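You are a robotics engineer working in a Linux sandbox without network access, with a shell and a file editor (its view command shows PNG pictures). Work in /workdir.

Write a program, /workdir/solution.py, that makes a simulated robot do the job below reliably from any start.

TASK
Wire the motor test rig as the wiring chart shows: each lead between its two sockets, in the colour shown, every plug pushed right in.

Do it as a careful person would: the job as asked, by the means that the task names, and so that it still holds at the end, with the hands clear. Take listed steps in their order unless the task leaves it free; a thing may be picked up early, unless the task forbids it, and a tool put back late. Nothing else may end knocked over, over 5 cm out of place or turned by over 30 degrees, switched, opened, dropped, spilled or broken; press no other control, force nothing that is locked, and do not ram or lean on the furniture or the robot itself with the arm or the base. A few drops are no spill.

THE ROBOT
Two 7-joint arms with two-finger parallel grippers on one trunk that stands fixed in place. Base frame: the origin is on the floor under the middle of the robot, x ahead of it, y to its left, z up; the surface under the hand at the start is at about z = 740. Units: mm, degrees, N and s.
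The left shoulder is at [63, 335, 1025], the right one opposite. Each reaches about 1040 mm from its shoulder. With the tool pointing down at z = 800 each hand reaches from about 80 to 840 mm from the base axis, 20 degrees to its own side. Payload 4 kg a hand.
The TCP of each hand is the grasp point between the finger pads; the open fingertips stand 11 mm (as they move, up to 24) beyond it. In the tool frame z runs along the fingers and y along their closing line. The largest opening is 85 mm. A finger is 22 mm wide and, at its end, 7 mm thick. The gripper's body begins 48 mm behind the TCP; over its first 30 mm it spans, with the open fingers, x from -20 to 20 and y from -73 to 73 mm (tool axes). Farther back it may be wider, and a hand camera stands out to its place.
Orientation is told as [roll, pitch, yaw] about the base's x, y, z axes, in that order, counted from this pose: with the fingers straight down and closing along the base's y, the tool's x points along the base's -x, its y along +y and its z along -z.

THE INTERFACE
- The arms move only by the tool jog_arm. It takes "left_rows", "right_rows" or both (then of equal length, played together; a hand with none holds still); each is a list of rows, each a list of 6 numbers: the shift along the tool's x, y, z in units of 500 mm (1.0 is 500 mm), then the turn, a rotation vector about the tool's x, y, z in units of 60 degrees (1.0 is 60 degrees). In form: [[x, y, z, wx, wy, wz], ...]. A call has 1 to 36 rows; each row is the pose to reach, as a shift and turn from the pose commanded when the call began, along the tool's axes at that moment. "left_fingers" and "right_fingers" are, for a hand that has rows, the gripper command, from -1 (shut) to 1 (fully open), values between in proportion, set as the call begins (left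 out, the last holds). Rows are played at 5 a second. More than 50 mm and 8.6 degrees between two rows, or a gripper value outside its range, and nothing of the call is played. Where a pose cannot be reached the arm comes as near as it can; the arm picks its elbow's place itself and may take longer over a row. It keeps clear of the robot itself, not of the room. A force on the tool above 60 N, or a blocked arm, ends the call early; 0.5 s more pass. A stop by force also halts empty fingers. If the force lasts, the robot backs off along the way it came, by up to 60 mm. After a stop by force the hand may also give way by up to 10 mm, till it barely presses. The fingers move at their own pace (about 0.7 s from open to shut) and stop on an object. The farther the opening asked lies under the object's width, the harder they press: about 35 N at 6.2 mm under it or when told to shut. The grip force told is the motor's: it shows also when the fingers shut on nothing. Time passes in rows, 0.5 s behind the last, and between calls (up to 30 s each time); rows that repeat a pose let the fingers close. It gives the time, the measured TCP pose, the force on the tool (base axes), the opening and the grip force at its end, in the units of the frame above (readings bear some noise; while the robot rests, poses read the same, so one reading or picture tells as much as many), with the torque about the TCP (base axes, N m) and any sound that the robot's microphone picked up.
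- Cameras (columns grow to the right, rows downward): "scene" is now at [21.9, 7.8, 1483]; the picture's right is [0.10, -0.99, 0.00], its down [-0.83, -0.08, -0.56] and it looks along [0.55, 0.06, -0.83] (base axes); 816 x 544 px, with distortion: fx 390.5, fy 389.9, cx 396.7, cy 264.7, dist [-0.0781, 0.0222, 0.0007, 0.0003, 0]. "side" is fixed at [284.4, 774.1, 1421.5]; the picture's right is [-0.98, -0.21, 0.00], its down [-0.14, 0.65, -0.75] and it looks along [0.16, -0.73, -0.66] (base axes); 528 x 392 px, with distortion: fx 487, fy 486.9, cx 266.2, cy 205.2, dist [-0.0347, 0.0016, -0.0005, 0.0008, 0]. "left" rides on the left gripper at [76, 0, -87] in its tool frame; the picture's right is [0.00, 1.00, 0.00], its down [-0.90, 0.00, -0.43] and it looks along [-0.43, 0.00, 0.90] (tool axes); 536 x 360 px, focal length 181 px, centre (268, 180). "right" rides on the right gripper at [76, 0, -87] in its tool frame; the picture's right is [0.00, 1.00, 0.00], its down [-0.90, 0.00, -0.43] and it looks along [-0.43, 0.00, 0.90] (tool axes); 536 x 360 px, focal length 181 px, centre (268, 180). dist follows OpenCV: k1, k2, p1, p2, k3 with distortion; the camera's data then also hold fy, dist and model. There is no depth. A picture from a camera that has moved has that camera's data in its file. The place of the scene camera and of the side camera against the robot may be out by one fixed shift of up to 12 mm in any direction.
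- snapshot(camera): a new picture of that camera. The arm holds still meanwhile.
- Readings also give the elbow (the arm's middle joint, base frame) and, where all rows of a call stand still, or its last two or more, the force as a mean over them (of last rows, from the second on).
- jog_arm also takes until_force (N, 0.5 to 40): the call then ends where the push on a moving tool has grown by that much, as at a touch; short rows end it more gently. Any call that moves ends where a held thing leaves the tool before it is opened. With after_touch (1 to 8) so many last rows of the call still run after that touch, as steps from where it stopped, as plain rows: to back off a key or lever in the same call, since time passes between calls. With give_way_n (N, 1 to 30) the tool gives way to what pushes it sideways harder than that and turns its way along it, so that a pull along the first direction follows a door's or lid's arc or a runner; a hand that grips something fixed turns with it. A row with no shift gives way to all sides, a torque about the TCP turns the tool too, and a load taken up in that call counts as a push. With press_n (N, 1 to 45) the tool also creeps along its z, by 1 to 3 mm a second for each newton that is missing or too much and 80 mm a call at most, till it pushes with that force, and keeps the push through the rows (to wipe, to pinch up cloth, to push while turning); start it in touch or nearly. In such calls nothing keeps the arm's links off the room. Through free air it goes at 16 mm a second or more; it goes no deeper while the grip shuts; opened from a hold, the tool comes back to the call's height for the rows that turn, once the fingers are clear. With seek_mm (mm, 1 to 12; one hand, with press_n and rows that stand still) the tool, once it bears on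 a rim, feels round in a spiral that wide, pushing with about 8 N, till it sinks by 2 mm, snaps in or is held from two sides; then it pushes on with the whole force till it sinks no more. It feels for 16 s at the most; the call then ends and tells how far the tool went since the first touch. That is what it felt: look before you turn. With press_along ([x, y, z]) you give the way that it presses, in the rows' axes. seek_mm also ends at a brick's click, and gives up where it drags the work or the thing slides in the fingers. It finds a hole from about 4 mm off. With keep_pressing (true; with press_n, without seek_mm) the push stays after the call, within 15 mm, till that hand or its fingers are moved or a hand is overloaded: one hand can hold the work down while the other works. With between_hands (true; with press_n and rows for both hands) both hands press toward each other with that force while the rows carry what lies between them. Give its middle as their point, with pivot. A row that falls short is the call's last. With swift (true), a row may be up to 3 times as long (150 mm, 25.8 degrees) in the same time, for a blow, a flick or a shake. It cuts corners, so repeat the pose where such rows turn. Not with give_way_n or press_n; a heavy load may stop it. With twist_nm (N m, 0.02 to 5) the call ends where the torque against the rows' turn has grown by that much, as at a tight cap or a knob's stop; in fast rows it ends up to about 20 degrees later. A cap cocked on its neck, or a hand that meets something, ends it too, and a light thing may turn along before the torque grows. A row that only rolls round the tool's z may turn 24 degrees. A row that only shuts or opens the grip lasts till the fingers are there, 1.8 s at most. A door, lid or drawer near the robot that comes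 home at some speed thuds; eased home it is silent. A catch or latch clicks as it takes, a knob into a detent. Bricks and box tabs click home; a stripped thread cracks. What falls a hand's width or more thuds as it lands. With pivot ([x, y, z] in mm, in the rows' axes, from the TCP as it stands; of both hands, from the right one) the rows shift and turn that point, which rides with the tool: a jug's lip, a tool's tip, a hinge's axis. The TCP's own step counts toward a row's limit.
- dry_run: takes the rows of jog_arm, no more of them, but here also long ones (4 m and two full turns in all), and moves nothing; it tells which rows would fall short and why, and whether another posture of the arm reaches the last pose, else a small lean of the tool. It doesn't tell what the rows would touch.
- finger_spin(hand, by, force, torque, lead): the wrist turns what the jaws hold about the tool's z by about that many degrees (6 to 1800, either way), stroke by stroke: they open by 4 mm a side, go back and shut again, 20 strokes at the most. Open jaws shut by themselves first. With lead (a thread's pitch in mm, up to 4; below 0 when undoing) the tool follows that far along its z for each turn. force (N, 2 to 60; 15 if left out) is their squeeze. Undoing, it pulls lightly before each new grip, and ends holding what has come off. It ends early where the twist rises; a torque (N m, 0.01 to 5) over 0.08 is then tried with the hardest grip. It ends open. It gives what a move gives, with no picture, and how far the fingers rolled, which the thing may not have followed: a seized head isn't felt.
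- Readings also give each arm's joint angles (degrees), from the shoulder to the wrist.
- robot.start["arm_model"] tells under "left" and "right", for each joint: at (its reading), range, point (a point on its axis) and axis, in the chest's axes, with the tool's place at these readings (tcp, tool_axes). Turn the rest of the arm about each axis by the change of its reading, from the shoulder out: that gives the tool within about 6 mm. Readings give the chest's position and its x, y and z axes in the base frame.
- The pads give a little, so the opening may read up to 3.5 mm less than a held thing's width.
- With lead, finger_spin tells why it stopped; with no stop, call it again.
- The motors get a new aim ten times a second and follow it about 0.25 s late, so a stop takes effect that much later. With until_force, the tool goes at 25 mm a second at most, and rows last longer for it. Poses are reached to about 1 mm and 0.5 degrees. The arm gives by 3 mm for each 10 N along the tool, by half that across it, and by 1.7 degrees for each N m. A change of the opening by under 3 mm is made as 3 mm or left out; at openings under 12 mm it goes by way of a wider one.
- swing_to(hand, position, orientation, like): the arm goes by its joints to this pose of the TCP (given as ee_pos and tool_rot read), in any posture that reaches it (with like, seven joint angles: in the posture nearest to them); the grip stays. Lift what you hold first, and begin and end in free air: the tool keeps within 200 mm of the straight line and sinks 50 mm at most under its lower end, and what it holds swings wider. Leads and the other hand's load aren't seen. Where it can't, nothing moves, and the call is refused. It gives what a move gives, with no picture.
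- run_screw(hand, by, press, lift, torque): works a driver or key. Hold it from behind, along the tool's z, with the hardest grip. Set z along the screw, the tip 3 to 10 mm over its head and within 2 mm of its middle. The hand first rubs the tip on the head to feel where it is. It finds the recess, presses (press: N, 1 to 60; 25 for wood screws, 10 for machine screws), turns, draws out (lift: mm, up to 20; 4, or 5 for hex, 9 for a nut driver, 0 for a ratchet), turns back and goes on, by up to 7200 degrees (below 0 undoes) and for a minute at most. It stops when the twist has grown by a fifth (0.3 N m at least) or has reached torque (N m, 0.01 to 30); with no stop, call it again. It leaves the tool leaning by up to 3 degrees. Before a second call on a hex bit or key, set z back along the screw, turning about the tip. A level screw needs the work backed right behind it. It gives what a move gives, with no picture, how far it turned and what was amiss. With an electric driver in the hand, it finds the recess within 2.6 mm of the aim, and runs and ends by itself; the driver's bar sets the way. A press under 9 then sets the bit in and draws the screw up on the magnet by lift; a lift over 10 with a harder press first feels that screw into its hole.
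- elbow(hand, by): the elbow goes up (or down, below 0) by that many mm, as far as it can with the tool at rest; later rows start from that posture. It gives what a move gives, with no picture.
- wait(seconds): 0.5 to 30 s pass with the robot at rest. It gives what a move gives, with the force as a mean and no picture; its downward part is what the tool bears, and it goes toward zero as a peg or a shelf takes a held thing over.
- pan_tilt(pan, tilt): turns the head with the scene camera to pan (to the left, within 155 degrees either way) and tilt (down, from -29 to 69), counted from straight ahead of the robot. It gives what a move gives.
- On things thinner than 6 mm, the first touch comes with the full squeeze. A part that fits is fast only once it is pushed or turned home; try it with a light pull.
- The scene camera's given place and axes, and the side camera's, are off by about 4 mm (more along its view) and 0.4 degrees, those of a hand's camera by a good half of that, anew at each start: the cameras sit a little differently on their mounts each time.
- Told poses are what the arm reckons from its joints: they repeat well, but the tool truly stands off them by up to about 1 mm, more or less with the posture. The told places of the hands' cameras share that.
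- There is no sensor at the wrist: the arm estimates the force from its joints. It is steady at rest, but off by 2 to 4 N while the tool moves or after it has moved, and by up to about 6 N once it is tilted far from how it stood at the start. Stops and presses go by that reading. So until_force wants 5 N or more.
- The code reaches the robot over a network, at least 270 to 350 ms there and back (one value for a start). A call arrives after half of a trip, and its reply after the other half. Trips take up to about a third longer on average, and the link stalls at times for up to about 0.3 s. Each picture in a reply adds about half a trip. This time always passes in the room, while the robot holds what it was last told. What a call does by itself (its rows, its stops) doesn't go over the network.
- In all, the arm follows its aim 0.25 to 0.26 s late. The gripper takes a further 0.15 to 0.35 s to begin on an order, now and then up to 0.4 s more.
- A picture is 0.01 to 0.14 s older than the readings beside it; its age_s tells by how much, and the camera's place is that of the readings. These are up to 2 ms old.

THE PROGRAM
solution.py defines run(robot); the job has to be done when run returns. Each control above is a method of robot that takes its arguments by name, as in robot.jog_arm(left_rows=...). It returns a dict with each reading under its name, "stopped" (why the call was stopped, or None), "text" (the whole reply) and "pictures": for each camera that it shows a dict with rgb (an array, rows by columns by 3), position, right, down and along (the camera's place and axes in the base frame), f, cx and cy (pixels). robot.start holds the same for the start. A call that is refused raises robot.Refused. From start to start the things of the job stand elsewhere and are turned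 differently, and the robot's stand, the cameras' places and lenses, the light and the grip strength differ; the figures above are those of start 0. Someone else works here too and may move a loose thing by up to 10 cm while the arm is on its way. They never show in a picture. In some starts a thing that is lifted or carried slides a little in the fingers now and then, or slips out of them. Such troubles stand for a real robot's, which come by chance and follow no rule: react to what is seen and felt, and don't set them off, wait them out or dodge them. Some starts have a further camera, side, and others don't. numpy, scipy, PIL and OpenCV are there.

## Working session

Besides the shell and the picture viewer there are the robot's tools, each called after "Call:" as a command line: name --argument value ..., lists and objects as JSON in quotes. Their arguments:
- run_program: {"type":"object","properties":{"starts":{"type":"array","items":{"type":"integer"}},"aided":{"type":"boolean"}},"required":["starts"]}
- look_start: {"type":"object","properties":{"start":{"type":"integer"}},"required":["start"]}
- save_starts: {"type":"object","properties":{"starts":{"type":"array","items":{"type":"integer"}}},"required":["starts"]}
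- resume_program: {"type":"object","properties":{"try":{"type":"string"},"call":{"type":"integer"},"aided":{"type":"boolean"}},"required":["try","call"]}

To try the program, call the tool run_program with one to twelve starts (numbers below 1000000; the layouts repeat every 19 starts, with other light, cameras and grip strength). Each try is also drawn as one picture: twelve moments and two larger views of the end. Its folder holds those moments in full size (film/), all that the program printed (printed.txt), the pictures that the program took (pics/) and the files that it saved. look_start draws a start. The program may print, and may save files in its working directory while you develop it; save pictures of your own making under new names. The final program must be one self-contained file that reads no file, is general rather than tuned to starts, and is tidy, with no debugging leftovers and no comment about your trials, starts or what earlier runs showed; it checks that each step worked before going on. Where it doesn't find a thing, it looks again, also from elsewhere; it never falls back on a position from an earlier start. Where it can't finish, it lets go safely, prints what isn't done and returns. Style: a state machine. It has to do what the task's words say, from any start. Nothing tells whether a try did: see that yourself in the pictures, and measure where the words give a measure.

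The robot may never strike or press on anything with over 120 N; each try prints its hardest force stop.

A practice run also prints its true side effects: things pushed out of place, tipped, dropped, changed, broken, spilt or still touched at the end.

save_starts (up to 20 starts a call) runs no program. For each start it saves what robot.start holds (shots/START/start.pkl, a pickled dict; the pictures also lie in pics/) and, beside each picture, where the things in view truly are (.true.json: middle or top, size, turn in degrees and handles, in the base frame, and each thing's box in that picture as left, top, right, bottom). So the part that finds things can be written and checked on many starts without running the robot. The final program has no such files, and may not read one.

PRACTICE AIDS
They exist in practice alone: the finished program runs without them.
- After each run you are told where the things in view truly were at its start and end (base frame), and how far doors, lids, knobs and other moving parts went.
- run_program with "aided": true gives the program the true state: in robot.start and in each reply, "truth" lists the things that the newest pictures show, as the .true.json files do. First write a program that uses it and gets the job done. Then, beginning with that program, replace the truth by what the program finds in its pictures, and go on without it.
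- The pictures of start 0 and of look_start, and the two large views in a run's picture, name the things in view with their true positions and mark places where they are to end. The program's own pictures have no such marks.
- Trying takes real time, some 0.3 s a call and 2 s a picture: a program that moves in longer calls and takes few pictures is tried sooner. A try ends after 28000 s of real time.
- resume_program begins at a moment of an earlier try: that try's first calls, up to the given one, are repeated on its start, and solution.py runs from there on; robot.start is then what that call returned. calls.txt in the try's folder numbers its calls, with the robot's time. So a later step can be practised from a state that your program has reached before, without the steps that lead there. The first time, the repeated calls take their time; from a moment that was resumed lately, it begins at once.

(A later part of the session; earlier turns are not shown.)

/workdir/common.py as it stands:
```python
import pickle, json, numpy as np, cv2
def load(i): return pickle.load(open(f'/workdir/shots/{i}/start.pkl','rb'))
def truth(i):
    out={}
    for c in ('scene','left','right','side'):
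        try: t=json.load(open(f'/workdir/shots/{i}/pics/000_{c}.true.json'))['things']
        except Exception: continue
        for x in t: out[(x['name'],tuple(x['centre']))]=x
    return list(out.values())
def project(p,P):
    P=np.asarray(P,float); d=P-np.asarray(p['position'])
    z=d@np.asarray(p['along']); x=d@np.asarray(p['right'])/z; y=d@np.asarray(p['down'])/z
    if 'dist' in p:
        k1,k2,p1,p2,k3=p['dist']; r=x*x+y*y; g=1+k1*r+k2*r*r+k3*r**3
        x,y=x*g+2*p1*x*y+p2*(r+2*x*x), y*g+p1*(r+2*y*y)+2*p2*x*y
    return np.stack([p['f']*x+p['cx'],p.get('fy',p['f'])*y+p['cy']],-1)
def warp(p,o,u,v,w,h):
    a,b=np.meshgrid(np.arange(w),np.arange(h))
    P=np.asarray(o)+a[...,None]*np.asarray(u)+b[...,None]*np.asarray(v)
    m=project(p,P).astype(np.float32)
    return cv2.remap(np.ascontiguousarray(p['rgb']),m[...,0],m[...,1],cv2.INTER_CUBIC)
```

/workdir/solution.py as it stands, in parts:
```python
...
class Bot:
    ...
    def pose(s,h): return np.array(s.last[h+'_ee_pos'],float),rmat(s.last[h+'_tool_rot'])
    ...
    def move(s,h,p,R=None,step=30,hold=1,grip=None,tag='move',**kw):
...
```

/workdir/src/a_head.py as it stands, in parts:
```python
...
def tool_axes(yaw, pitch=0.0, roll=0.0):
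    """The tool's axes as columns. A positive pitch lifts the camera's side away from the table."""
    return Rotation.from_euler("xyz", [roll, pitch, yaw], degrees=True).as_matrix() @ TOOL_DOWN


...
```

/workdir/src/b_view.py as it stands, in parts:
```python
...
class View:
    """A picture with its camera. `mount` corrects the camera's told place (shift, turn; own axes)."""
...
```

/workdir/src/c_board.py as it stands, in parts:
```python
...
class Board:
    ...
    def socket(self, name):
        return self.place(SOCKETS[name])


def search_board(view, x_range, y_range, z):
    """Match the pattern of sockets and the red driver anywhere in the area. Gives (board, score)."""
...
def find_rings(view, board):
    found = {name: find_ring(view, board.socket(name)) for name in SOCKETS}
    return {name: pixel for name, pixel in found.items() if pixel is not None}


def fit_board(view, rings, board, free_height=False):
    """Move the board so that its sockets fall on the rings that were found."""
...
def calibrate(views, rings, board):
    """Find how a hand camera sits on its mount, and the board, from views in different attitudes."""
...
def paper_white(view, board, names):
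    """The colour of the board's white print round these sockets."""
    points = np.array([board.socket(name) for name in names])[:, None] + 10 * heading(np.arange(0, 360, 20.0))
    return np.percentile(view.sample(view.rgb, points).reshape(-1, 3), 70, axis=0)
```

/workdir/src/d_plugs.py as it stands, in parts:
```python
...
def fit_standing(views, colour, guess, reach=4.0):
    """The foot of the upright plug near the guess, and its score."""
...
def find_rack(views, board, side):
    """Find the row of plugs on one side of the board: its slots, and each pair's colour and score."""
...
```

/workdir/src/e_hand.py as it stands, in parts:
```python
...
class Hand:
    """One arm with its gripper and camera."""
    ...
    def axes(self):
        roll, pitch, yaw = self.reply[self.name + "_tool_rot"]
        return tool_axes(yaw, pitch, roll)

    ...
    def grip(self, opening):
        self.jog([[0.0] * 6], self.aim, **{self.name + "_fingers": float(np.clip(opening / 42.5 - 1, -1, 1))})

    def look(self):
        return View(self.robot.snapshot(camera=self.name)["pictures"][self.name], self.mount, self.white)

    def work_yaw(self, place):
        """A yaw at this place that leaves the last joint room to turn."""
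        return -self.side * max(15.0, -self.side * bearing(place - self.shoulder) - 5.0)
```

```bash
cd /workdir; cat > src/v1_main.py <<'E'
WIRES=[("yellow","MOTOR 1 +","A+"),("blue","MOTOR 1 -","A-"),("black","BATTERY -","GND"),("red","BATTERY +","IN"),
       ("yellow","MOTOR 2 -","B+"),("blue","MOTOR 2 +","B-"),("green","PWM","SIG"),("red","V+","OUT")]
def locate(view,board):
    x,y,z=board.origin
    b,s=search_board(view,(x-190,x+170),(y-180,y+180),z)
    rings=find_rings(view,b)
    if len(rings)>=3:
        b=fit_board(view,rings,b,True); rings=find_rings(view,b)
    return b,rings
def run(robot):
    hands={n:Hand(robot,n) for n in ('left','right')}
    board,s=search_board(View(robot.start['pictures']['scene']),(200,950),(-500,500),775)
    for h in hands.values():
        h.move((np.array([350,h.side*480.,1030]),tool_axes(-h.side*20)))
    robot.snapshot(camera='scene')
    for h in hands.values():
        sd=h.side; c=board.origin; views=[]; rings=[]; y0=h.work_yaw(c)
        h.move((c+[0,sd*60,200],tool_axes(y0)))
        for p,R in [(c+[20,sd*70,130],tool_axes(-sd*90)),(c+[60,sd*110,140],tool_axes(y0)),(c+[10,sd*30,90],tool_axes(y0,25)),(c+[40,sd*30,80],tool_axes(y0-sd*20,0,-sd*20))]:
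            h.move((p,R)); v=h.look(); b,r=locate(v,board); views.append(v); rings.append(r); print(b.pose.round(1),len(r))
        h.mount,board=calibrate(views,rings,b); print('mount',h.mount.round(2),board.pose.round(2))
        h.white=paper_white(views[1],board,rings[1]); print(h.white)
        for v in views: v.white=h.white
        slots,colours,scores=find_rack(views[:2],board,sd); print(slots.round(1),colours,scores.round(2))
        top=board.origin[2]; bias=np.zeros(2)
        for k in range(8):
            col=colours[k//2]
            if min(scores[k//2*2:k//2*2+2])<0.35: print('skip',k); continue
            w=[w for w in WIRES if w[0]==col and SOCKETS[w[1]][1]*sd>0][0]
            ss=sorted(w[1:],key=lambda n:(round(SOCKETS[n][0]),-sd*SOCKETS[n][1])); name=ss[k%2]
            print('=====',h.name,k,col,name)
            sock=board.socket(name); yi=h.work_yaw(sock); yi=-sd*max(-sd*yi,-sd*h.work_yaw(slots[k])-30); yg=yi-sd*(30 if k<6 else 10)
            zg=BODY_LENGTH-GRIP_DEPTH+FINGER_REACH
            h.move((np.r_[h.aim[0][:2],top+75],h.aim[1]),(np.r_[slots[k][:2],top+75],tool_axes(yg)),slots[k]+[0,0,zg+40],**{h.name+'_fingers':GRIP_OPENING/42.5-1})
            v=h.look(); foot,s=fit_standing([v],col,slots[k]); print('plug',foot.round(2),(foot-slots[k]).round(2),round(s,2))
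            h.move(foot+[0,0,zg],step=15); 
            h.grip(0); v=h.look()
            tip=h.axes.T@(foot-[0,0,PIN_LENGTH]-h.position); print('tip',tip.round(2)); tip[1]=0
            Ri=tool_axes(yi); over=sock-Ri@tip
            h.move(h.aim[0]+[0,0,25],np.r_[h.aim[0][:2],over[2]+42],(over+[0,0,42],Ri),step=20); v=h.look()
            r=find_rings(v,board); b2=fit_board(v,r,board) if len(r)>=2 else board; print('board',len(r),(b2.pose-board.pose).round(2)); 
            over=b2.socket(name)-Ri@tip
            h.move(over+[0,0,4],step=12); v=h.look()
            r=find_rings(v,b2); b2=fit_board(v,r,b2) if len(r)>=2 else b2; print('board',len(r),(b2.pose-board.pose).round(2)); 
            over=b2.socket(name)-h.axes@tip; err=over-h.position; print('err',err.round(2))
            goal=h.aim[0]+err
            h.move(goal+[0,0,2],goal-[0,0,8],step=2,until_force=6)
            print('touch',(h.position-over).round(2))
            h.jog([[0.]*6]*2,h.aim,press_n=22,seek_mm=4)
            print('RESULT',name,'snap' in h.reply['text'],(h.position-over).round(2),(h.axes.T@(h.position-over)).round(2)); h.aim=(h.position,h.axes)
            h.look()
            h.grip(GRIP_OPENING); h.move(h.aim[0]+[0,0,50]); h.look()
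        h.move((c+[0,sd*110,130],tool_axes(-sd*90))); h.look()
        h.move((c+[0,sd*110,250],tool_axes(y0)),(np.array([350,h.side*480.,1030]),tool_axes(-h.side*20)))
    robot.snapshot(camera='scene')
E
cat src/{a_head,b_view,c_board,d_plugs,e_hand,v1_main,dev}.py > solution.py
```

```text
(no output)
```

Call:
run_program --starts '[0,2,5,18]' --aided true

```text
start 0: the program ran to its end; ended at 343 s after 208 calls; force stops 0; side effects: none; picture: runs/005_start0/film.png
truly, at the start (base frame, mm): yellow lead middle [396.0, 383.0, 748.0]; yellow plug middle [376.0, 280.0, 766.0], turned 90.0 degrees; yellow plug middle [416.0, 280.0, 766.0], turned 90.0 degrees; blue lead middle [476.0, 382.0, 748.0]; blue plug middle [456.0, 280.0, 766.0], turned 90.0 degrees; blue plug middle [496.0, 280.0, 766.0], turned 90.0 degrees; black lead middle [556.0, 383.0, 748.0]; black plug middle [536.0, 280.0, 766.0], turned 90.0 degrees; black plug middle [576.0, 280.0, 766.0], turned 90.0 degrees; red lead middle [636.0, 383.0, 748.0]; red plug middle [616.0, 280.0, 766.0], turned 90.0 degrees; red plug middle [656.0, 280.0, 766.0], turned 90.0 degrees; yellow lead middle [396.0, -173.0, 748.0]; yellow plug middle [376.0, -70.0, 766.0], turned -90.0 degrees; yellow plug middle [416.0, -70.0, 766.0], turned -90.0 degrees; blue lead middle [476.0, -173.0, 748.0]
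truly, at the end (base frame, mm): yellow lead middle [396.0, 383.0, 748.0]; yellow plug middle [376.0, 280.0, 766.0], turned 90.0 degrees; yellow plug middle [416.0, 280.0, 766.0], turned 90.0 degrees; blue lead middle [450.0, 261.0, 776.0]; blue plug middle [473.0, 172.0, 783.0], turned 119.0 degrees; blue plug middle [525.0, 169.0, 783.0], turned 139.0 degrees; black lead middle [526.0, 261.0, 770.0]; black plug middle [573.0, 166.0, 783.0], turned 119.0 degrees; black plug middle [620.0, 208.0, 789.0], turned 156.0 degrees; red lead middle [541.0, 199.0, 781.0]; red plug middle [617.0, 163.0, 783.0], turned 104.0 degrees; red plug middle [613.0, 113.0, 787.0], turned 152.0 degrees; yellow lead middle [396.0, -173.0, 748.0]; yellow plug middle [376.0, -70.0, 766.0], turned -89.0 degrees; yellow plug middle [416.0, -70.0, 766.0], turned -90.0 degrees; blue lead middle [434.0, -51.0, 769.0]
ard: snap | stopped in row 2 (right hand): it sank and bears again, or is held from two sides; the com
RESULT V+ True [  2.11   0.3  -16.23] [-2.   -0.69 16.24]
  #186 snapshot {'camera': 'right'} 
  #187 310.0 r [568.6, 56.8, 808.9] [-0.7, 0.3, 32.9] F [-1.2, 2.3, 1.3] o 27.6 j7 143 {'right_fingers': -0.3647058823529412} 
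  #188 311.3 r [569.1, 56.5, 859.2] [-0.7, 0.2, 32.9] F [-1.0, -0.8, -1.0] o 27.6 j7 145  
  #189 snapshot {'camera': 'right'} 
===== right 7 red OUT
  #190 314.4 r [658.5, -69.7, 832.4] [0.0, 0.0, 41.5] F [0.4, 0.3, -0.4] o 27.6 j7 169 {'right_fingers': -0.3647058823529412} 
  #191 snapshot {'camera': 'right'} 
plug [657.83 -67.39 756.28] [-0.07  1.78 -0.  ] 0.9
  #192 316.5 r [658.3, -67.4, 792.8] [-0.1, 0.0, 41.6] F [0.3, 0.6, -0.8] o 27.6 j7 168  
  #193 317.9 r [658.3, -67.8, 792.9] [-0.1, 0.0, 41.5] F [0.1, 0.3, -0.8] o 12.7 j7 168 {'right_fingers': -1.0} 
  #194 snapshot {'camera': 'right'} 
tip [ 0.09  0.71 51.62]
  #195 322.0 r [611.1, 71.3, 866.0] [0.0, 0.2, 31.6] F [-0.6, 1.6, -1.8] o 12.7 j7 155  
  #196 snapshot {'camera': 'right'} 
board 3 [ 0.14 -0.18  0.34 -0.02]
  #197 324.4 r [611.0, 71.3, 828.9] [0.1, 0.2, 31.6] F [-0.3, 1.2, -1.7] o 12.7 j7 153  
  #198 snapshot {'camera': 'right'} 
board 1 [ 0.14 -0.18  0.34 -0.02]
err [ 0.13 -0.02 -3.66]
  #199 327.2 r [612.2, 70.8, 822.3] [0.0, 0.1, 31.6] F [1.0, 2.6, -1.9] o 12.7 j7 153 {'until_force': 6} stopped in row 6 (right hand): the force on the tool changed by as much as was asked; the 
touch [ 1.07 -0.48 -2.94]
  #200 330.7 r [613.8, 71.2, 808.5] [-0.2, 0.8, 31.6] F [0.0, 0.7, 0.1] o 12.7 j7 154 {'press_n': 22, 'seek_mm': 4} the right tool went since the first touch: [1.0, 0.1, -13.4] | heard: snap | stopped in row 2 (right hand): it sank and bears again, or is held from two sides; the com
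RESULT OUT True [  2.67  -0.08 -16.74] [-2.47 -1.41 16.71]
  #201 snapshot {'camera': 'right'} 
  #202 332.8 r [613.8, 71.2, 808.5] [-0.2, 0.8, 31.6] F [-0.2, 1.3, 0.1] o 27.6 j7 154 {'right_fingers': -0.3647058823529412} 
  #203 334.1 r [613.4, 71.7, 858.4] [-0.1, 0.8, 31.6] F [-1.4, 0.8, -0.9] o 27.6 j7 156  
  #204 snapshot {'camera': 'right'} 
  #205 337.0 r [557.4, 27.5, 885.6] [0.4, 0.4, 67.4] F [-0.4, 0.8, -1.2] o 27.6 j7 175  right hand out of reach, approached as far as the arm can: row 6 (row 6: joint 7 at its en
  #206 snapshot {'camera': 'right'} 
  #207 342.6 r [349.4, -479.8, 1030.4] [0.2, -0.2, 20.0] F [0.5, 1.8, -1.4] o 27.6 j7 158  
  #208 snapshot {'camera': 'scene'}

start 2: the program crashed; ended at 79 s after 52 calls; force stops 0; side effects: none; picture: runs/005_start2/film.png
truly, at the start (base frame, mm): yellow lead middle [496.0, 183.0, 748.0]; yellow plug middle [476.0, 80.0, 766.0], turned 90.0 degrees; yellow plug middle [516.0, 80.0, 766.0], turned 90.0 degrees; blue lead middle [576.0, 183.0, 748.0]; blue plug middle [556.0, 80.0, 766.0], turned 90.0 degrees; blue plug middle [596.0, 80.0, 766.0], turned 90.0 degrees; black lead middle [656.0, 183.0, 748.0]; black plug middle [636.0, 80.0, 766.0], turned 90.0 degrees; black plug middle [676.0, 80.0, 766.0], turned 90.0 degrees; red lead middle [736.0, 183.0, 748.0]; red plug middle [716.0, 80.0, 766.0], turned 90.0 degrees; red plug middle [756.0, 80.0, 766.0], turned 90.0 degrees; yellow lead middle [496.0, -372.0, 748.0]; yellow plug middle [476.0, -270.0, 766.0], turned -90.0 degrees; yellow plug middle [516.0, -270.0, 766.0], turned -90.0 degrees; blue lead middle [576.0, -373.0, 748.0]
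truly, at the end (base frame, mm): yellow lead middle [496.0, 183.0, 748.0]; yellow plug middle [475.0, 80.0, 766.0], turned 89.0 degrees; yellow plug middle [516.0, 80.0, 766.0], turned 90.0 degrees; blue lead middle [521.0, 54.0, 773.0]; blue plug middle [519.0, -46.0, 783.0], turned 120.0 degrees; blue plug middle [571.0, -47.0, 783.0], turned 120.0 degrees; black lead middle [656.0, 183.0, 748.0]; black plug middle [636.0, 80.0, 766.0], turned 90.0 degrees; black plug middle [676.0, 80.0, 766.0], turned 90.0 degrees; red lead middle [736.0, 183.0, 748.0]; red plug middle [716.0, 80.0, 766.0], turned 90.0 degrees; red plug middle [756.0, 80.0, 766.0], turned 90.0 degrees; yellow lead middle [496.0, -372.0, 748.0]; yellow plug middle [476.0, -270.0, 766.0], turned -90.0 degrees; yellow plug middle [516.0, -270.0, 766.0], turned -90.0 degrees; blue lead middle [576.0, -373.0, 748.0]
68.4 l [572.1, -48.0, 858.5] [-0.3, -0.1, -61.5] F [-0.3, -0.8, -1.0] o 26.2 j7 172  
  #42 snapshot {'camera': 'left'} 
===== left 4 black GND
  #43 70.7 l [603.4, 14.6, 847.3] [-0.3, -0.2, -60.4] F [-0.1, 1.2, 1.2] o 26.2 j7 175 {'left_fingers': -0.3647058823529412} left hand out of reach, approached as far as the arm can: row 4 (row 4: joint 7 at its end
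  #44 snapshot {'camera': 'left'} 
plug [637.09  81.09 756.56] [-0.61 -0.85 -0.  ] 0.86
  #45 72.3 l [605.9, 21.4, 843.0] [-0.2, -0.2, -59.9] F [0.9, 1.3, -0.6] o 26.2 j7 175  left hand out of reach, approached as far as the arm can: row 1 (row 1: joint 7 at its end
  #46 73.9 l [606.3, 21.6, 842.7] [-0.2, -0.1, -59.9] F [0.3, 1.3, -0.6] o 0.0 j7 175 {'left_fingers': -1.0} 
  #47 snapshot {'camera': 'left'} 
tip [ 36.2   56.83 100.87]
  #48 75.7 l [606.4, 22.8, 854.7] [-0.2, 0.0, -59.4] F [-0.6, -0.2, -1.2] o 0.0 j7 175  left hand out of reach, approached as far as the arm can: row 2 (row 2: joint 7 at its end
  #49 snapshot {'camera': 'left'} 
board 4 [-0.22  0.03  0.25 -0.01]
  #50 77.5 l [610.5, 14.5, 856.9] [-0.2, -0.4, -58.6] F [-0.2, 2.0, 0.1] o 0.0 j7 175  left hand out of reach, approached as far as the arm can: row 2 (row 2: joint 7 at its end
  #51 snapshot {'camera': 'left'} 
board 5 [ 0.04  0.35 -0.14  0.  ]
err [ 27.85 -92.79  17.65]
Traceback (most recent call last):
  File "solution.py", line 477, in run
    try: _run(r)
         ~~~~^^^
  File "solution.py", line 448, in run
    h.move(goal+[0,0,2],goal-[0,0,8],step=2,until_force=6)
    ~~~~~~^^^^^^^^^^^^^^^^^^^^^^^^^^^^^^^^^^^^^^^^^^^^^^^^
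  File "solution.py", line 389, in move
    return self.jog(self.rows_through(path, step), path[-1], **options)
           ~~~~~~~~^^^^^^^^^^^^^^^^^^^^^^^^^^^^^^^^^^^^^^^^^^^^^^^^^^^^
  File "solution.py", line 376, in jog
    self.reply = self.robot.jog_arm(**{self.name + "_rows": rows}, **options)
                 ~~~~~~~~~~~~~~~~~~^^^^^^^^^^^^^^^^^^^^^^^^^^^^^^^^^^^^^^^^^^
  File "solution.py", line 465, in g
    r=f(**k); s.log.append((n,k,r))
Refused: the rows must be a list of 1 to 36 entries

start 5: the program ran to its end; ended at 420 s after 268 calls; force stops 0; side effects: none; picture: runs/005_start5/film.png
truly, at the start (base frame, mm): yellow lead middle [396.0, 383.0, 748.0]; yellow plug middle [376.0, 280.0, 766.0], turned 90.0 degrees; yellow plug middle [416.0, 280.0, 766.0], turned 90.0 degrees; blue lead middle [476.0, 382.0, 748.0]; blue plug middle [456.0, 280.0, 766.0], turned 90.0 degrees; blue plug middle [496.0, 280.0, 766.0], turned 90.0 degrees; black lead middle [556.0, 383.0, 748.0]; black plug middle [536.0, 280.0, 766.0], turned 90.0 degrees; black plug middle [576.0, 280.0, 766.0], turned 90.0 degrees; red lead middle [636.0, 383.0, 748.0]; red plug middle [616.0, 280.0, 766.0], turned 90.0 degrees; red plug middle [656.0, 280.0, 766.0], turned 90.0 degrees; yellow lead middle [396.0, -173.0, 748.0]; yellow plug middle [376.0, -70.0, 766.0], turned -90.0 degrees; yellow plug middle [416.0, -70.0, 766.0], turned -90.0 degrees; blue lead middle [476.0, -173.0, 748.0]
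truly, at the end (base frame, mm): yellow lead middle [377.0, 285.0, 760.0]; yellow plug middle [397.0, 197.0, 783.0], turned 122.0 degrees; yellow plug middle [449.0, 202.0, 788.0], turned 149.0 degrees; blue lead middle [380.0, 232.0, 805.0]; blue plug middle [402.0, 153.0, 783.0], turned 122.0 degrees; blue plug middle [454.0, 159.0, 783.0], turned -178.0 degrees; black lead middle [452.0, 258.0, 770.0]; black plug middle [501.0, 164.0, 783.0], turned 120.0 degrees; black plug middle [540.0, 212.0, 783.0], turned -178.0 degrees; red lead middle [476.0, 204.0, 784.0]; red plug middle [545.0, 168.0, 783.0], turned 104.0 degrees; red plug middle [550.0, 119.0, 783.0], turned 165.0 degrees; yellow lead middle [408.0, -69.0, 769.0]; yellow plug middle [418.0, -2.0, 783.0], turned -119.0 degrees; yellow plug middle [465.0, 47.0, 783.0], turned -126.0 degrees; blue lead middle [387.0, -55.0, 766.0]
, 0.1, -10.7] | heard: snap | stopped in row 2 (right hand): it sank and bears again, or is held from two sides; the com
RESULT V+ True [  1.43  -0.16 -16.5 ] [-1.18 -0.97 16.49]
  #246 snapshot {'camera': 'right'} 
  #247 384.8 r [515.5, 54.3, 810.4] [0.0, 0.4, 35.7] F [-0.1, 0.3, 0.6] o 26.9 j7 140 {'right_fingers': -0.3647058823529412} 
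  #248 386.7 r [516.4, 54.0, 859.2] [0.0, 0.4, 35.7] F [0.2, -1.1, -1.3] o 26.9 j7 142  
  #249 snapshot {'camera': 'right'} 
===== right 7 red OUT
  #250 389.8 r [658.7, -70.1, 833.8] [0.1, 0.1, 44.6] F [-0.6, -0.2, 0.7] o 26.9 j7 174 {'right_fingers': -0.3647058823529412} 
  #251 snapshot {'camera': 'right'} 
plug [657.88 -67.58 758.07] [-0.13  1.65  0.  ] 0.89
  #252 391.7 r [658.6, -67.9, 793.9] [0.0, 0.0, 44.7] F [-0.3, -2.2, 0.4] o 26.9 j7 173  
  #253 393.3 r [658.2, -68.3, 793.2] [0.0, 0.0, 44.6] F [-0.4, -2.4, 0.6] o 12.9 j7 173 {'right_fingers': -1.0} 
  #254 snapshot {'camera': 'right'} 
tip [-0.27  0.74 50.13]
  #255 397.6 r [555.9, 75.4, 866.0] [-0.3, 0.0, 34.8] F [0.1, -0.9, 1.3] o 12.9 j7 148  
  #256 snapshot {'camera': 'right'} 
board 1 [0. 0. 0. 0.]
  #257 400.0 r [555.0, 75.8, 827.8] [-0.1, 0.1, 34.9] F [-0.4, -0.7, 1.8] o 12.9 j7 147  
  #258 snapshot {'camera': 'right'} 
board 0 [0. 0. 0. 0.]
err [-0.1   0.31 -2.6 ]
  #259 402.7 r [555.7, 75.7, 823.1] [-0.2, 0.0, 34.9] F [1.6, -0.4, 2.7] o 12.9 j7 146 {'until_force': 6} stopped in row 6 (right hand): the force on the tool changed by as much as was asked; the 
touch [ 0.8  -0.41 -2.1 ]
  #260 406.6 r [556.6, 75.8, 808.8] [0.2, 0.0, 34.9] F [-0.1, -0.8, 0.1] o 12.9 j7 147 {'press_n': 22, 'seek_mm': 4} the right tool went since the first touch: [0.2, -0.2, -10.8] | heard: snap | stopped in row 2 (right hand): it sank and bears again, or is held from two sides; the com
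RESULT OUT True [  1.7   -0.31 -16.4 ] [-1.22 -1.29 16.4 ]
  #261 snapshot {'camera': 'right'} 
  #262 408.6 r [556.6, 75.8, 808.8] [0.2, -0.1, 34.9] F [-0.6, -0.5, -0.4] o 26.9 j7 147 {'right_fingers': -0.3647058823529412} 
  #263 409.9 r [556.5, 76.0, 859.2] [0.2, -0.1, 34.9] F [1.5, -0.2, -0.6] o 26.9 j7 148  
  #264 snapshot {'camera': 'right'} 
  #265 413.1 r [463.3, -3.3, 901.6] [-0.1, -0.2, 88.2] F [1.1, -0.8, 0.4] o 26.9 j7 176  right hand out of reach, approached as far as the arm can: row 8 (row 8: joint 6, 7 at its
  #266 snapshot {'camera': 'right'} 
  #267 419.4 r [349.1, -480.1, 1031.4] [0.0, -0.2, 19.9] F [1.1, 1.4, -0.3] o 26.9 j7 156  
  #268 snapshot {'camera': 'scene'}

start 18: the program ran to its end; ended at 394 s after 268 calls; force stops 0; side effects: none; picture: runs/005_start18/film.png
truly, at the start (base frame, mm): yellow lead middle [346.0, 183.0, 748.0]; yellow plug middle [326.0, 80.0, 766.0], turned 90.0 degrees; yellow plug middle [366.0, 80.0, 766.0], turned 90.0 degrees; blue lead middle [426.0, 183.0, 748.0]; blue plug middle [406.0, 80.0, 766.0], turned 90.0 degrees; blue plug middle [446.0, 80.0, 766.0], turned 90.0 degrees; black lead middle [506.0, 183.0, 748.0]; black plug middle [486.0, 80.0, 766.0], turned 90.0 degrees; black plug middle [526.0, 80.0, 766.0], turned 90.0 degrees; red lead middle [586.0, 183.0, 748.0]; red plug middle [566.0, 80.0, 766.0], turned 90.0 degrees; red plug middle [606.0, 80.0, 766.0], turned 90.0 degrees; yellow lead middle [346.0, -372.0, 748.0]; yellow plug middle [326.0, -270.0, 766.0], turned -90.0 degrees; yellow plug middle [366.0, -270.0, 766.0], turned -90.0 degrees; blue lead middle [426.0, -373.0, 748.0]
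truly, at the end (base frame, mm): yellow lead middle [329.0, -17.0, 786.0]; yellow plug middle [385.0, 3.0, 783.0], turned 120.0 degrees; yellow plug middle [437.0, 1.0, 783.0], turned 169.0 degrees; blue lead middle [363.0, 40.0, 788.0]; blue plug middle [383.0, -41.0, 783.0], turned 120.0 degrees; blue plug middle [435.0, -43.0, 783.0], turned 178.0 degrees; black lead middle [431.0, 41.0, 776.0]; black plug middle [483.0, -45.0, 783.0], turned 119.0 degrees; black plug middle [529.0, -3.0, 788.0], turned -174.0 degrees; red lead middle [455.0, -13.0, 794.0]; red plug middle [527.0, -46.0, 783.0], turned 99.0 degrees; red plug middle [525.0, -96.0, 783.0], turned 162.0 degrees; yellow lead middle [374.0, -270.0, 768.0]; yellow plug middle [377.0, -197.0, 783.0], turned -119.0 degrees; yellow plug middle [431.0, -155.0, 783.0], turned -124.0 degrees; blue lead middle [363.0, -269.0, 764.0]
45 360.7 r [479.3, -155.5, 809.9] [-0.2, 0.5, 18.4] F [2.1, -1.5, 2.8] o 12.8 j7 123 {'press_n': 22, 'seek_mm': 4} the right tool went since the first touch: [0.5, 0.6, -10.5] | heard: snap | stopped in row 2 (right hand): it sank and bears again, or is held from two sides; the com
RESULT V+ True [  0.53   1.35 -16.4 ] [-1.07  1.17 16.39]
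  #246 snapshot {'camera': 'right'} 
  #247 362.6 r [479.3, -155.5, 809.8] [-0.3, 0.5, 18.4] F [1.4, -1.5, 2.5] o 27.6 j7 123 {'right_fingers': -0.3647058823529412} 
  #248 363.9 r [479.4, -155.8, 860.3] [-0.2, 0.5, 18.4] F [-0.1, -1.0, -0.7] o 27.6 j7 127  
  #249 snapshot {'camera': 'right'} 
===== right 7 red OUT
  #250 366.6 r [607.2, -272.0, 835.1] [0.0, -0.1, 27.8] F [0.9, -0.6, 2.0] o 27.6 j7 160 {'right_fingers': -0.3647058823529412} 
  #251 snapshot {'camera': 'right'} 
plug [ 607.34 -269.72  757.98] [0.65 1.91 0.  ] 0.92
  #252 368.5 r [607.6, -269.4, 794.4] [0.0, -0.1, 27.8] F [1.2, -1.4, 2.3] o 27.6 j7 158  
  #253 370.1 r [607.2, -269.4, 794.2] [0.0, -0.1, 27.8] F [0.7, -1.6, 2.3] o 12.8 j7 158 {'right_fingers': -1.0} 
  #254 snapshot {'camera': 'right'} 
tip [ 0.12 -0.35 51.22]
  #255 373.9 r [523.1, -140.7, 868.1] [-0.1, 0.1, 17.9] F [0.7, -1.3, 0.4] o 12.8 j7 131  
  #256 snapshot {'camera': 'right'} 
board 1 [0. 0. 0. 0.]
  #257 375.9 r [523.2, -141.6, 829.3] [0.2, 0.2, 17.9] F [0.7, -1.1, 1.7] o 12.8 j7 130  
  #258 snapshot {'camera': 'right'} 
board 0 [0. 0. 0. 0.]
err [ 0.04  0.32 -3.1 ]
  #259 378.5 r [524.2, -139.8, 820.8] [0.2, -0.1, 17.9] F [0.9, 0.3, 6.0] o 12.8 j7 129 {'until_force': 6} 
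touch [ 0.96  1.48 -5.4 ]
  #260 381.6 r [523.8, -139.4, 810.4] [-0.2, 0.0, 18.0] F [1.7, 0.6, 2.0] o 12.8 j7 128 {'press_n': 22, 'seek_mm': 4} the right tool went since the first touch: [-0.1, 0.3, -10.3] | heard: snap | stopped in row 2 (right hand): it sank and bears again, or is held from two sides; the com
RESULT OUT True [  0.56   1.88 -15.8 ] [-1.11  1.67 15.79]
  #261 snapshot {'camera': 'right'} 
  #262 383.5 r [523.8, -139.4, 810.4] [-0.2, 0.1, 18.0] F [1.4, -0.1, 1.5] o 27.2 j7 128 {'right_fingers': -0.3647058823529412} 
  #263 384.6 r [524.7, -139.7, 860.3] [-0.2, 0.0, 18.0] F [0.8, -1.3, -0.2] o 27.2 j7 131  
  #264 snapshot {'camera': 'right'} 
  #265 388.1 r [435.1, -208.2, 903.2] [0.2, -0.1, 88.1] F [1.0, -1.4, 0.3] o 27.2 j7 176  
  #266 snapshot {'camera': 'right'} 
  #267 393.1 r [348.7, -479.7, 1030.6] [-0.4, -0.2, 19.8] F [0.3, -0.1, 0.6] o 27.2 j7 158  
  #268 snapshot {'camera': 'scene'}
```

```bash
cd /workdir; for s in 0 5 18; do echo "--- $s"; grep -E "^(RESULT|mount|skip|touch|\[ *[0-9.]+ +[0-9.]+ +[0-9.]+\]$)|'yellow'" runs/005_start$s/printed.txt | paste -sd' ' | sed 's/touch/\ntouch/g' | cut -c1-230; done; grep -B8 -A3 "RESULT BATTERY -" runs/005_start0/printed.txt | cut -c1-300
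```

```text
--- 0
mount [ 1.11  1.46 -1.22 -0.19 -0.17 -0.09] [523.2  114.77 774.29  -3.59] [196.55305 178.10698 184.08421]  [658.1 282.3 757.3]] ['yellow', 'blue', 'black', 'red'] [0.4  0.35 0.77 0.8  0.76 0.68 0.77 0.83] skip 0 skip 1 
touch [ 0.72  0.15 -1.52] RESULT MOTOR 1 - True [ -1.28  -0.75 -16.42] [ 0.9  -1.14 16.42] 
touch [ 0.38 -0.43 -5.25] RESULT A- True [  0.28  -0.43 -16.45] [-0.39 -0.37 16.45] 
touch [ 0.67  0.07 -2.04] RESULT GND True [ -0.63  -0.23 -16.74] [ 0.43 -0.45 16.74] 
touch [ 0.42 -0.73 -0.79] RESULT BATTERY - False [-1.28  1.17 -9.79] [1.66 1.02 9.75] 
touch [ 0.51 -0.67 -5.3 ] RESULT BATTERY + True [  0.51  -0.67 -16.  ] [-0.66 -0.49 16.  ] 
touch [-0.25 -0.93 -5.43] RESULT IN False [  0.75  -1.03 -12.13] [-1.2  -0.75 12.11] mount [0.6  0.84 2.74 0.07 0.03 0.08] [522.63 114.56 773.28  -3.55] [163.97203 142.52605 141.45644]  [657.9 -69.2 756.3]] ['yellow', 'blue', 'gre
touch [ 0.36 -0.19 -5.65] RESULT MOTOR 2 + True [  1.06   0.31 -16.25] [-1.18 -0.44 16.23] 
touch [ 1.09 -0.26 -2.17] RESULT B- True [  1.89  -0.66 -15.87] [-1.2  -1.44 15.88] 
touch [ 0.33  0.28 -1.2 ] RESULT PWM True [  1.83  -1.02 -16.3 ] [-1.05 -1.62 16.32] 
touch [-0.02  0.24 -1.41] RESULT SIG True [  2.78  -2.26 -16.61] [-1.45 -3.49 16.57] 
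touch [ 0.11  0.6  -1.23] RESULT V+ True [  2.11   0.3  -16.23] [-2.   -0.69 16.24] 
touch [ 1.07 -0.48 -2.94] RESULT OUT True [  2.67  -0.08 -16.74] [-2.47 -1.41 16.71]
--- 5
mount [ 3.23 -0.07 -2.16  0.07 -0.04  0.04] [461.11 103.53 773.36   5.88] [214.32262 189.66982 201.02657]  [658.7 280.2 756.4]] ['yellow', 'blue', 'black', 'red'] [0.55 0.62 0.83 0.78 0.66 0.78 0.78 0.46] 
touch [ 0.37  0.35 -1.87] RESULT MOTOR 1 + True [ -0.93   0.45 -16.57] [ 0.87  0.12 16.58] 
touch [ 0.47  0.12 -2.71] RESULT A+ False [ -0.13   0.52 -11.51] [ 0.38  0.41 11.51] 
touch [ 0.71 -0.47 -1.9 ] RESULT MOTOR 1 - True [ -1.59   0.03 -16.8 ] [ 1.42 -0.62 16.81] 
touch [ 0.13 -0.32 -5.86] RESULT A- True [ -0.07  -0.12 -16.16] [-1.000e-02 -1.400e-01  1.616e+01] 
touch [ 0.08  0.23 -5.45] RESULT GND True [ -0.52   0.13 -16.25] [ 0.65 -0.02 16.25] 
touch [ 0.43  1.06 -5.51] RESULT BATTERY - True [  0.43   1.36 -16.01] [ 0.05  1.45 16.01] 
touch [ 0.85  0.54 -5.04] RESULT BATTERY + True [  0.85   0.14 -15.84] [-0.86  0.36 15.84] 
touch [ 0.75  0.14 -5.11] RESULT IN True [  1.55  -0.36 -15.91] [-1.75  0.17 15.89] mount [-0.31 -0.19 -2.52 -0.02  0.12  0.01] [461.09 104.14 775.07   5.96] [190.11638 159.56493 162.46309]  [658.  -69.2 758.1]] ['yellow', 'blue',
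touch [ 0.81  0.05 -5.66] RESULT MOTOR 2 - True [  1.11  -0.05 -16.46] [-0.87 -0.67 16.46] 
touch [ 0.82  0.5  -2.33] RESULT B+ True [  2.02   0.9  -16.73] [-2.32 -0.66 16.71] 
touch [ 0.12  0.22 -5.63] RESULT MOTOR 2 + True [  0.72  -0.28 -16.63] [-0.37 -0.72 16.63] 
touch [ 0.43 -0.06 -2.53] RESULT B- True [  1.13  -0.26 -16.63] [-0.83 -0.74 16.64] 
touch [ 0.32  0.29 -1.23] RESULT PWM True [  1.52  -0.81 -16.43] [-0.94 -1.47 16.42] 
touch [ 0.38  0.62 -1.76] RESULT SIG True [  1.88  -1.28 -16.66] [-0.99 -1.91 16.68] 
touch [ 1.13 -0.36 -5.2 ] RESULT V+ True [  1.43  -0.16 -16.5 ] [-1.18 -0.97 16.49] 
touch [ 0.8  -0.41 -2.1 ] RESULT OUT True [  1.7   -0.31 -16.4 ] [-1.22 -1.29 16.4 ]
--- 18
mount [ 1.76  2.86  2.35 -0.05  0.02 -0.02] [ 433.29 -100.21  774.58   -2.2 ] [226.7214  193.83134 177.06448]  [606.5  79.4 757.6]] ['yellow', 'blue', 'black', 'red'] [0.46 0.64 0.7  0.81 0.62 0.64 0.76 0.82] 
touch [ 0.13 -0.44 -1.58] RESULT MOTOR 1 + True [  0.33   1.46 -16.48] [ 0.68  1.23 16.49] 
touch [ 1.08  1.28 -5.51] RESULT A+ True [  0.68   1.38 -16.81] [ 0.23  1.28 16.83] 
touch [ 0.47  0.95 -4.99] RESULT MOTOR 1 - True [ -0.03   0.35 -16.19] [ 0.15  0.08 16.2 ] 
touch [ 1.44  0.06 -5.62] RESULT A- True [  1.84   0.26 -16.32] [-1.2   1.44 16.32] 
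touch [ 0.75 -0.23 -1.5 ] RESULT GND True [  1.65   1.37 -16.3 ] [-0.62  1.98 16.31] 
touch [ 0.27 -0.03 -1.36] RESULT BATTERY - False [  2.07   1.17 -11.56] [-1.12  1.85 11.6 ] 
touch [ 0.84  0.51 -1.48] RESULT BATTERY + True [  2.24   0.81 -15.98] [-1.4   1.7  16.01] 
touch [ 1.7   0.05 -2.38] RESULT IN True [  3.3    0.35 -15.98] [-2.66  2.29 15.94] mount [-1.52  0.67  2.32  0.   -0.12  0.12] [433.99 -99.78 774.98  -2.44] [203.55298 173.65784 169.95938]  [ 606.7 -271.6  758. ]] ['yellow', 'blu
touch [ 0.54  0.47 -2.2 ] RESULT MOTOR 2 - True [ -0.96   0.57 -17.  ] [ 0.66  0.88 17.  ] 
touch [-0.45 -0.54 -2.11] RESULT B+ True [ -0.55   1.06 -16.11] [ 0.02  1.18 16.11] 
touch [-0.42 -0.2  -2.21] RESULT MOTOR 2 + True [ -1.02   0.9  -15.91] [ 0.58  1.3  15.91] 
touch [ 0.86  0.47 -5.6 ] RESULT B- True [  0.46   0.77 -16.3 ] [-0.54  0.71 16.3 ] 
touch [ 0.42 -0.07 -5.82] RESULT PWM True [  0.92   0.13 -16.12] [-1.09 -0.17 16.11] 
touch [ 1.71  0.43 -5.66] RESULT SIG True [  2.11   0.23 -16.26] [-2.18 -0.41 16.25] 
touch [ 0.03  0.85 -5.7 ] RESULT V+ True [  0.53   1.35 -16.4 ] [-1.07  1.17 16.39] 
touch [ 0.96  1.48 -5.4 ] RESULT OUT True [  0.56   1.88 -15.8 ] [-1.11  1.67 15.79]
board 11 [ 0.1   0.17 -0.26 -0.  ]
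  #65 105.7 l [620.8, 208.1, 828.2] [-0.3, 0.0, -15.2] F [1.9, 0.0, 2.6] o 12.7 j7 -150  
  #66 snapshot {'camera': 'left'} 
board 8 [ 0.38  0.13  0.   -0.01]
err [-0.02 -0.47 -3.01]
  #67 108.4 l [621.2, 206.9, 824.4] [-0.2, 0.0, -15.2] F [0.6, -0.8, 1.3] o 12.7 j7 -150 {'until_force': 6} stopped in row 6 (left hand): the force on the tool changed by as much as was asked; the c
touch [ 0.42 -0.73 -0.79]
  #68 125.7 l [619.5, 208.8, 815.4] [-1.3, -0.7, -15.1] F [1.4, -1.4, -0.1] o 12.7 j7 -149 {'press_n': 22, 'seek_mm': 4} the left tool went since the first touch: [-1.5, 2.0, -9.0] | stopped in row 2 (left hand): it sank and bears again, or is held from two sides; the comm
RESULT BATTERY - False [-1.28  1.17 -9.79] [1.66 1.02 9.75]
  #69 snapshot {'camera': 'left'} 
  #70 127.9 l [620.0, 209.1, 814.5] [-1.3, -0.6, -15.1] F [1.7, 0.4, 0.1] o 27.6 j7 -149 {'left_fingers': -0.3647058823529412} 
  #71 129.1 l [620.0, 209.2, 865.5] [-1.3, -0.7, -15.1] F [0.3, -0.6, -1.2] o 27.6 j7 -151  
```

View /workdir/runs/005_start5/film.png

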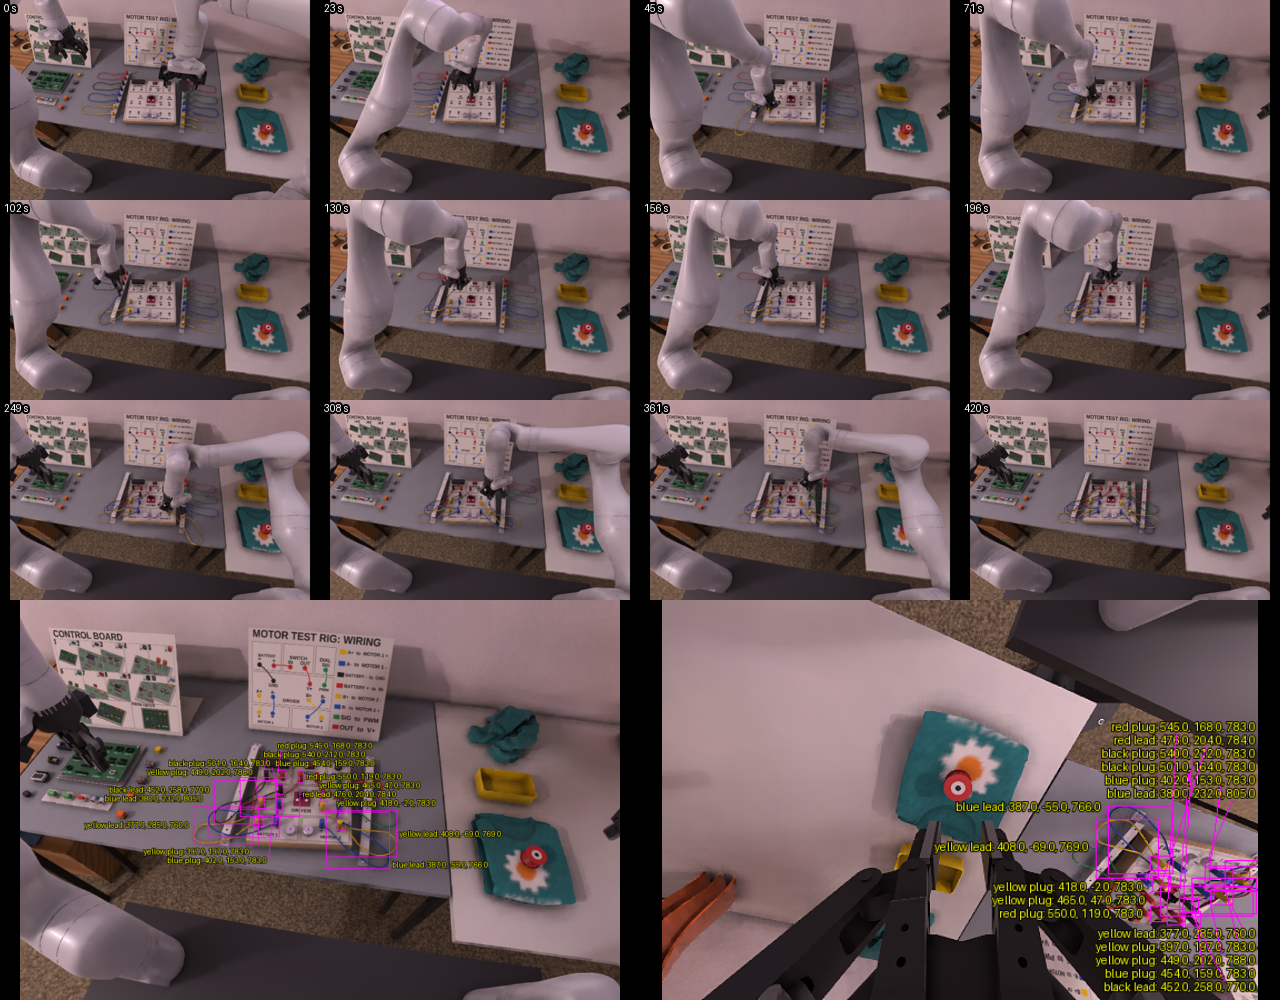

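```bash
cd /workdir; cat >> common.py <<'E'
import glob
def runlog(r): return pickle.load(open(glob.glob(f'/workdir/runs/{r}/log.pkl')[0],'rb'))
def pic(L,i): return list(L[i][2]['pictures'].values())[0]
def sheet(ims,cols,name='a'):
    h=max(i.shape[0] for i in ims); w=max(i.shape[1] for i in ims)
    ims=[np.pad(i,((0,h-i.shape[0]),(0,w-i.shape[1]),(0,0))) for i in ims]
    while len(ims)%cols: ims.append(ims[0]*0)
    cv2.imwrite(f'/workdir/v/{name}.png',np.vstack([np.hstack(ims[k:k+cols]) for k in range(0,len(ims),cols)])[...,::-1])
def crop(L,i,box=(148,110,388,270),z=2,label=None):
    a=pic(L,i)['rgb']
    if box: a=a[box[1]:box[3],box[0]:box[2]]
    a=np.clip(a*min(1.8,235/np.percentile(a,99)),0,255).astype(np.uint8)
    a=cv2.resize(a,None,fx=z,fy=z,interpolation=cv2.INTER_CUBIC); cv2.putText(a,str(label or i),(4,16),0,.55,(0,255,255),2); return a
def snaps(L): return [i for i,l in enumerate(L) if l[0]=='snapshot']
E
python3 -c "
from common import *
ims=[]
for r in ('005_start0','005_start5','005_start18'):
    L=runlog(r); S=snaps(L)
    for i,l in enumerate(L):
        if 'seek_mm' in l[1] and 'snap' not in l[2]['text']:
            k=S.index(i+1); ims+=[crop(L,S[j]) for j in (k-4,k-1,k,k+1)]
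sheet(ims,4)"
```

```text
(no output)
```

View /workdir/v/a.png

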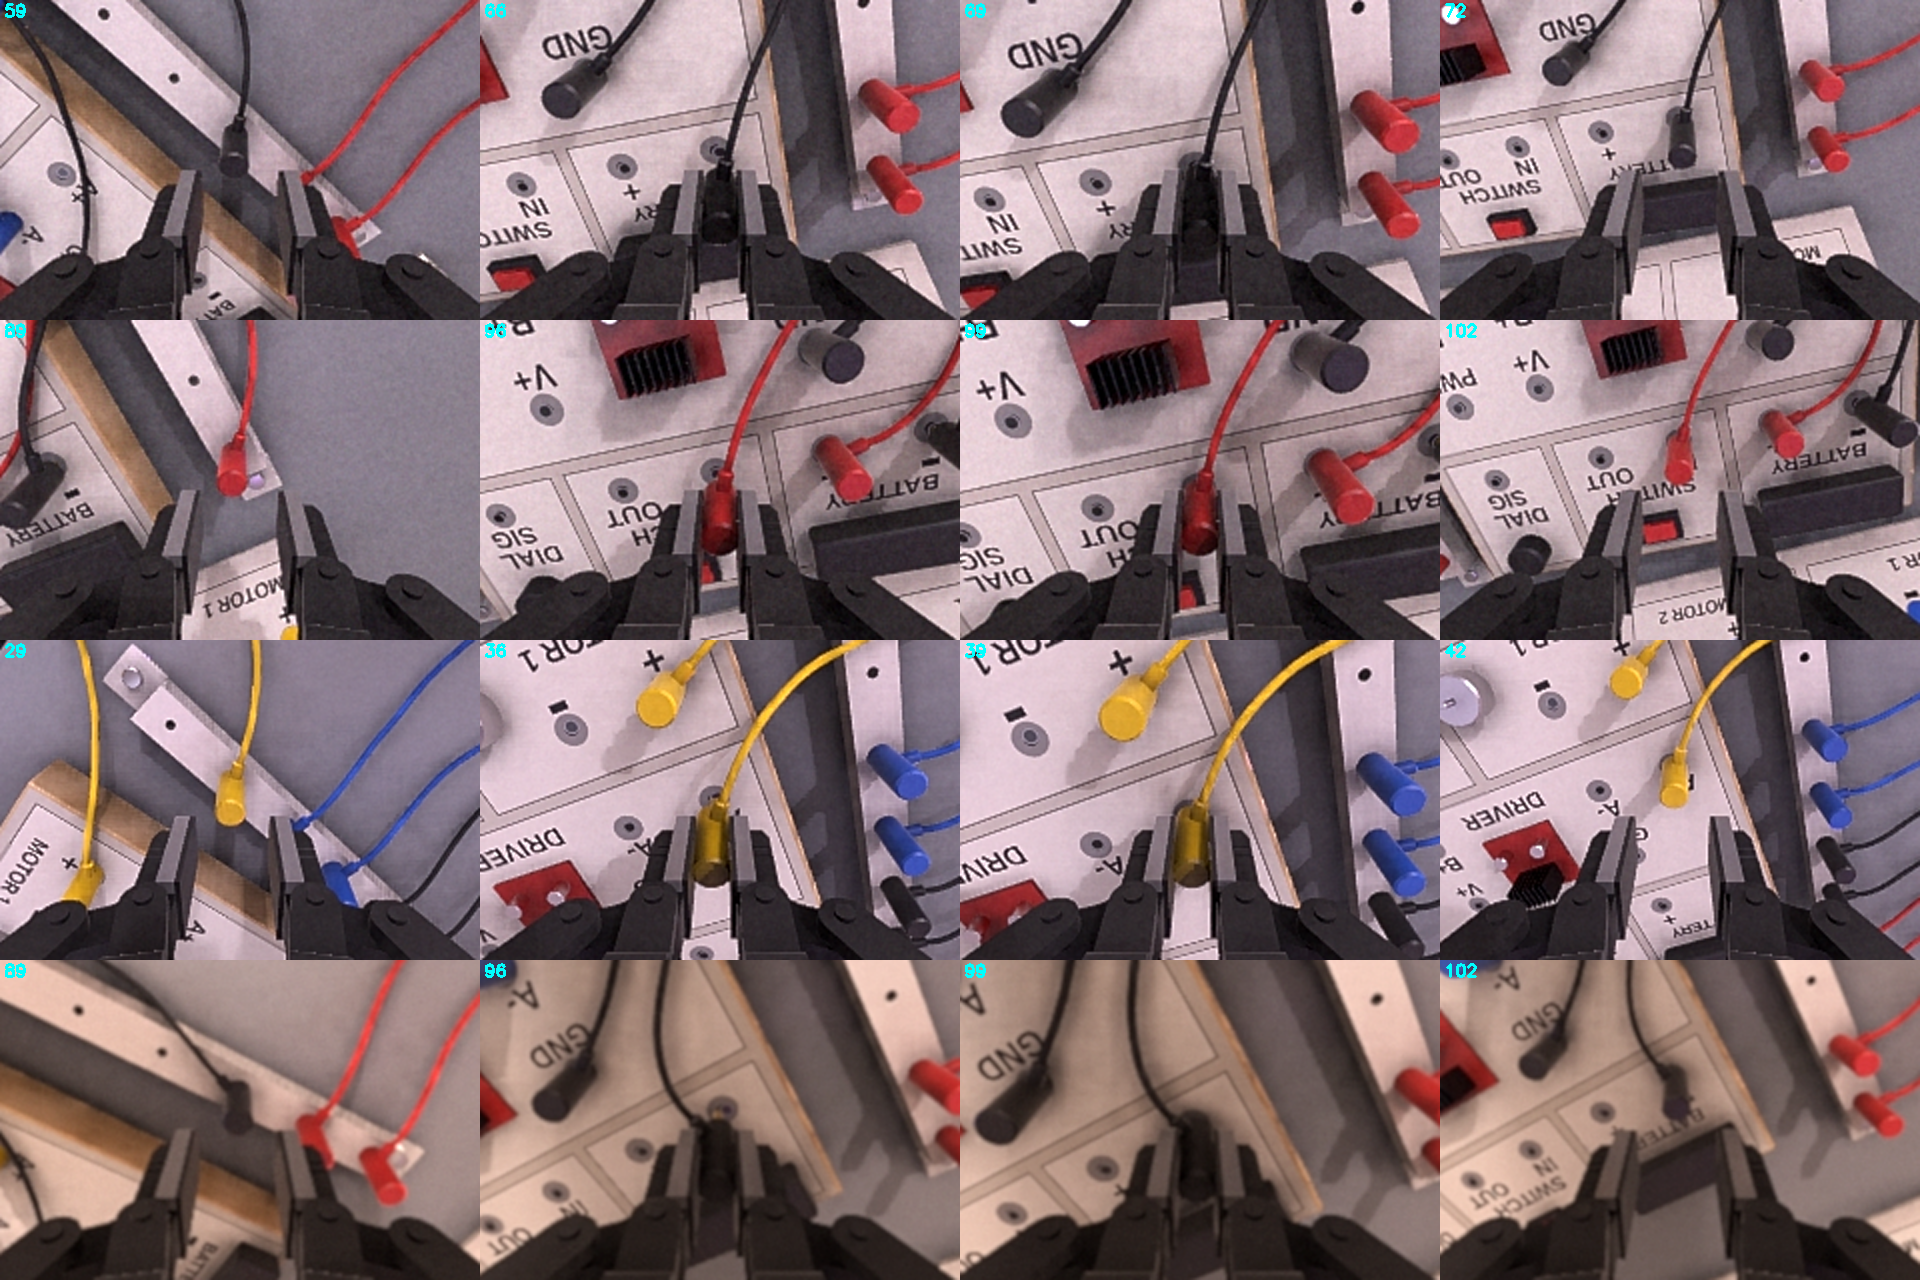

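```bash
cd /workdir; python3 -c "
from common import *
L=runlog('005_start5'); 
a=pic(L,3)['rgb']; cv2.imwrite('v/a.png',cv2.resize(a[30:190,300:500],None,fx=7,fy=7,interpolation=cv2.INTER_CUBIC)[...,::-1])
"
```

```text
(no output)
```

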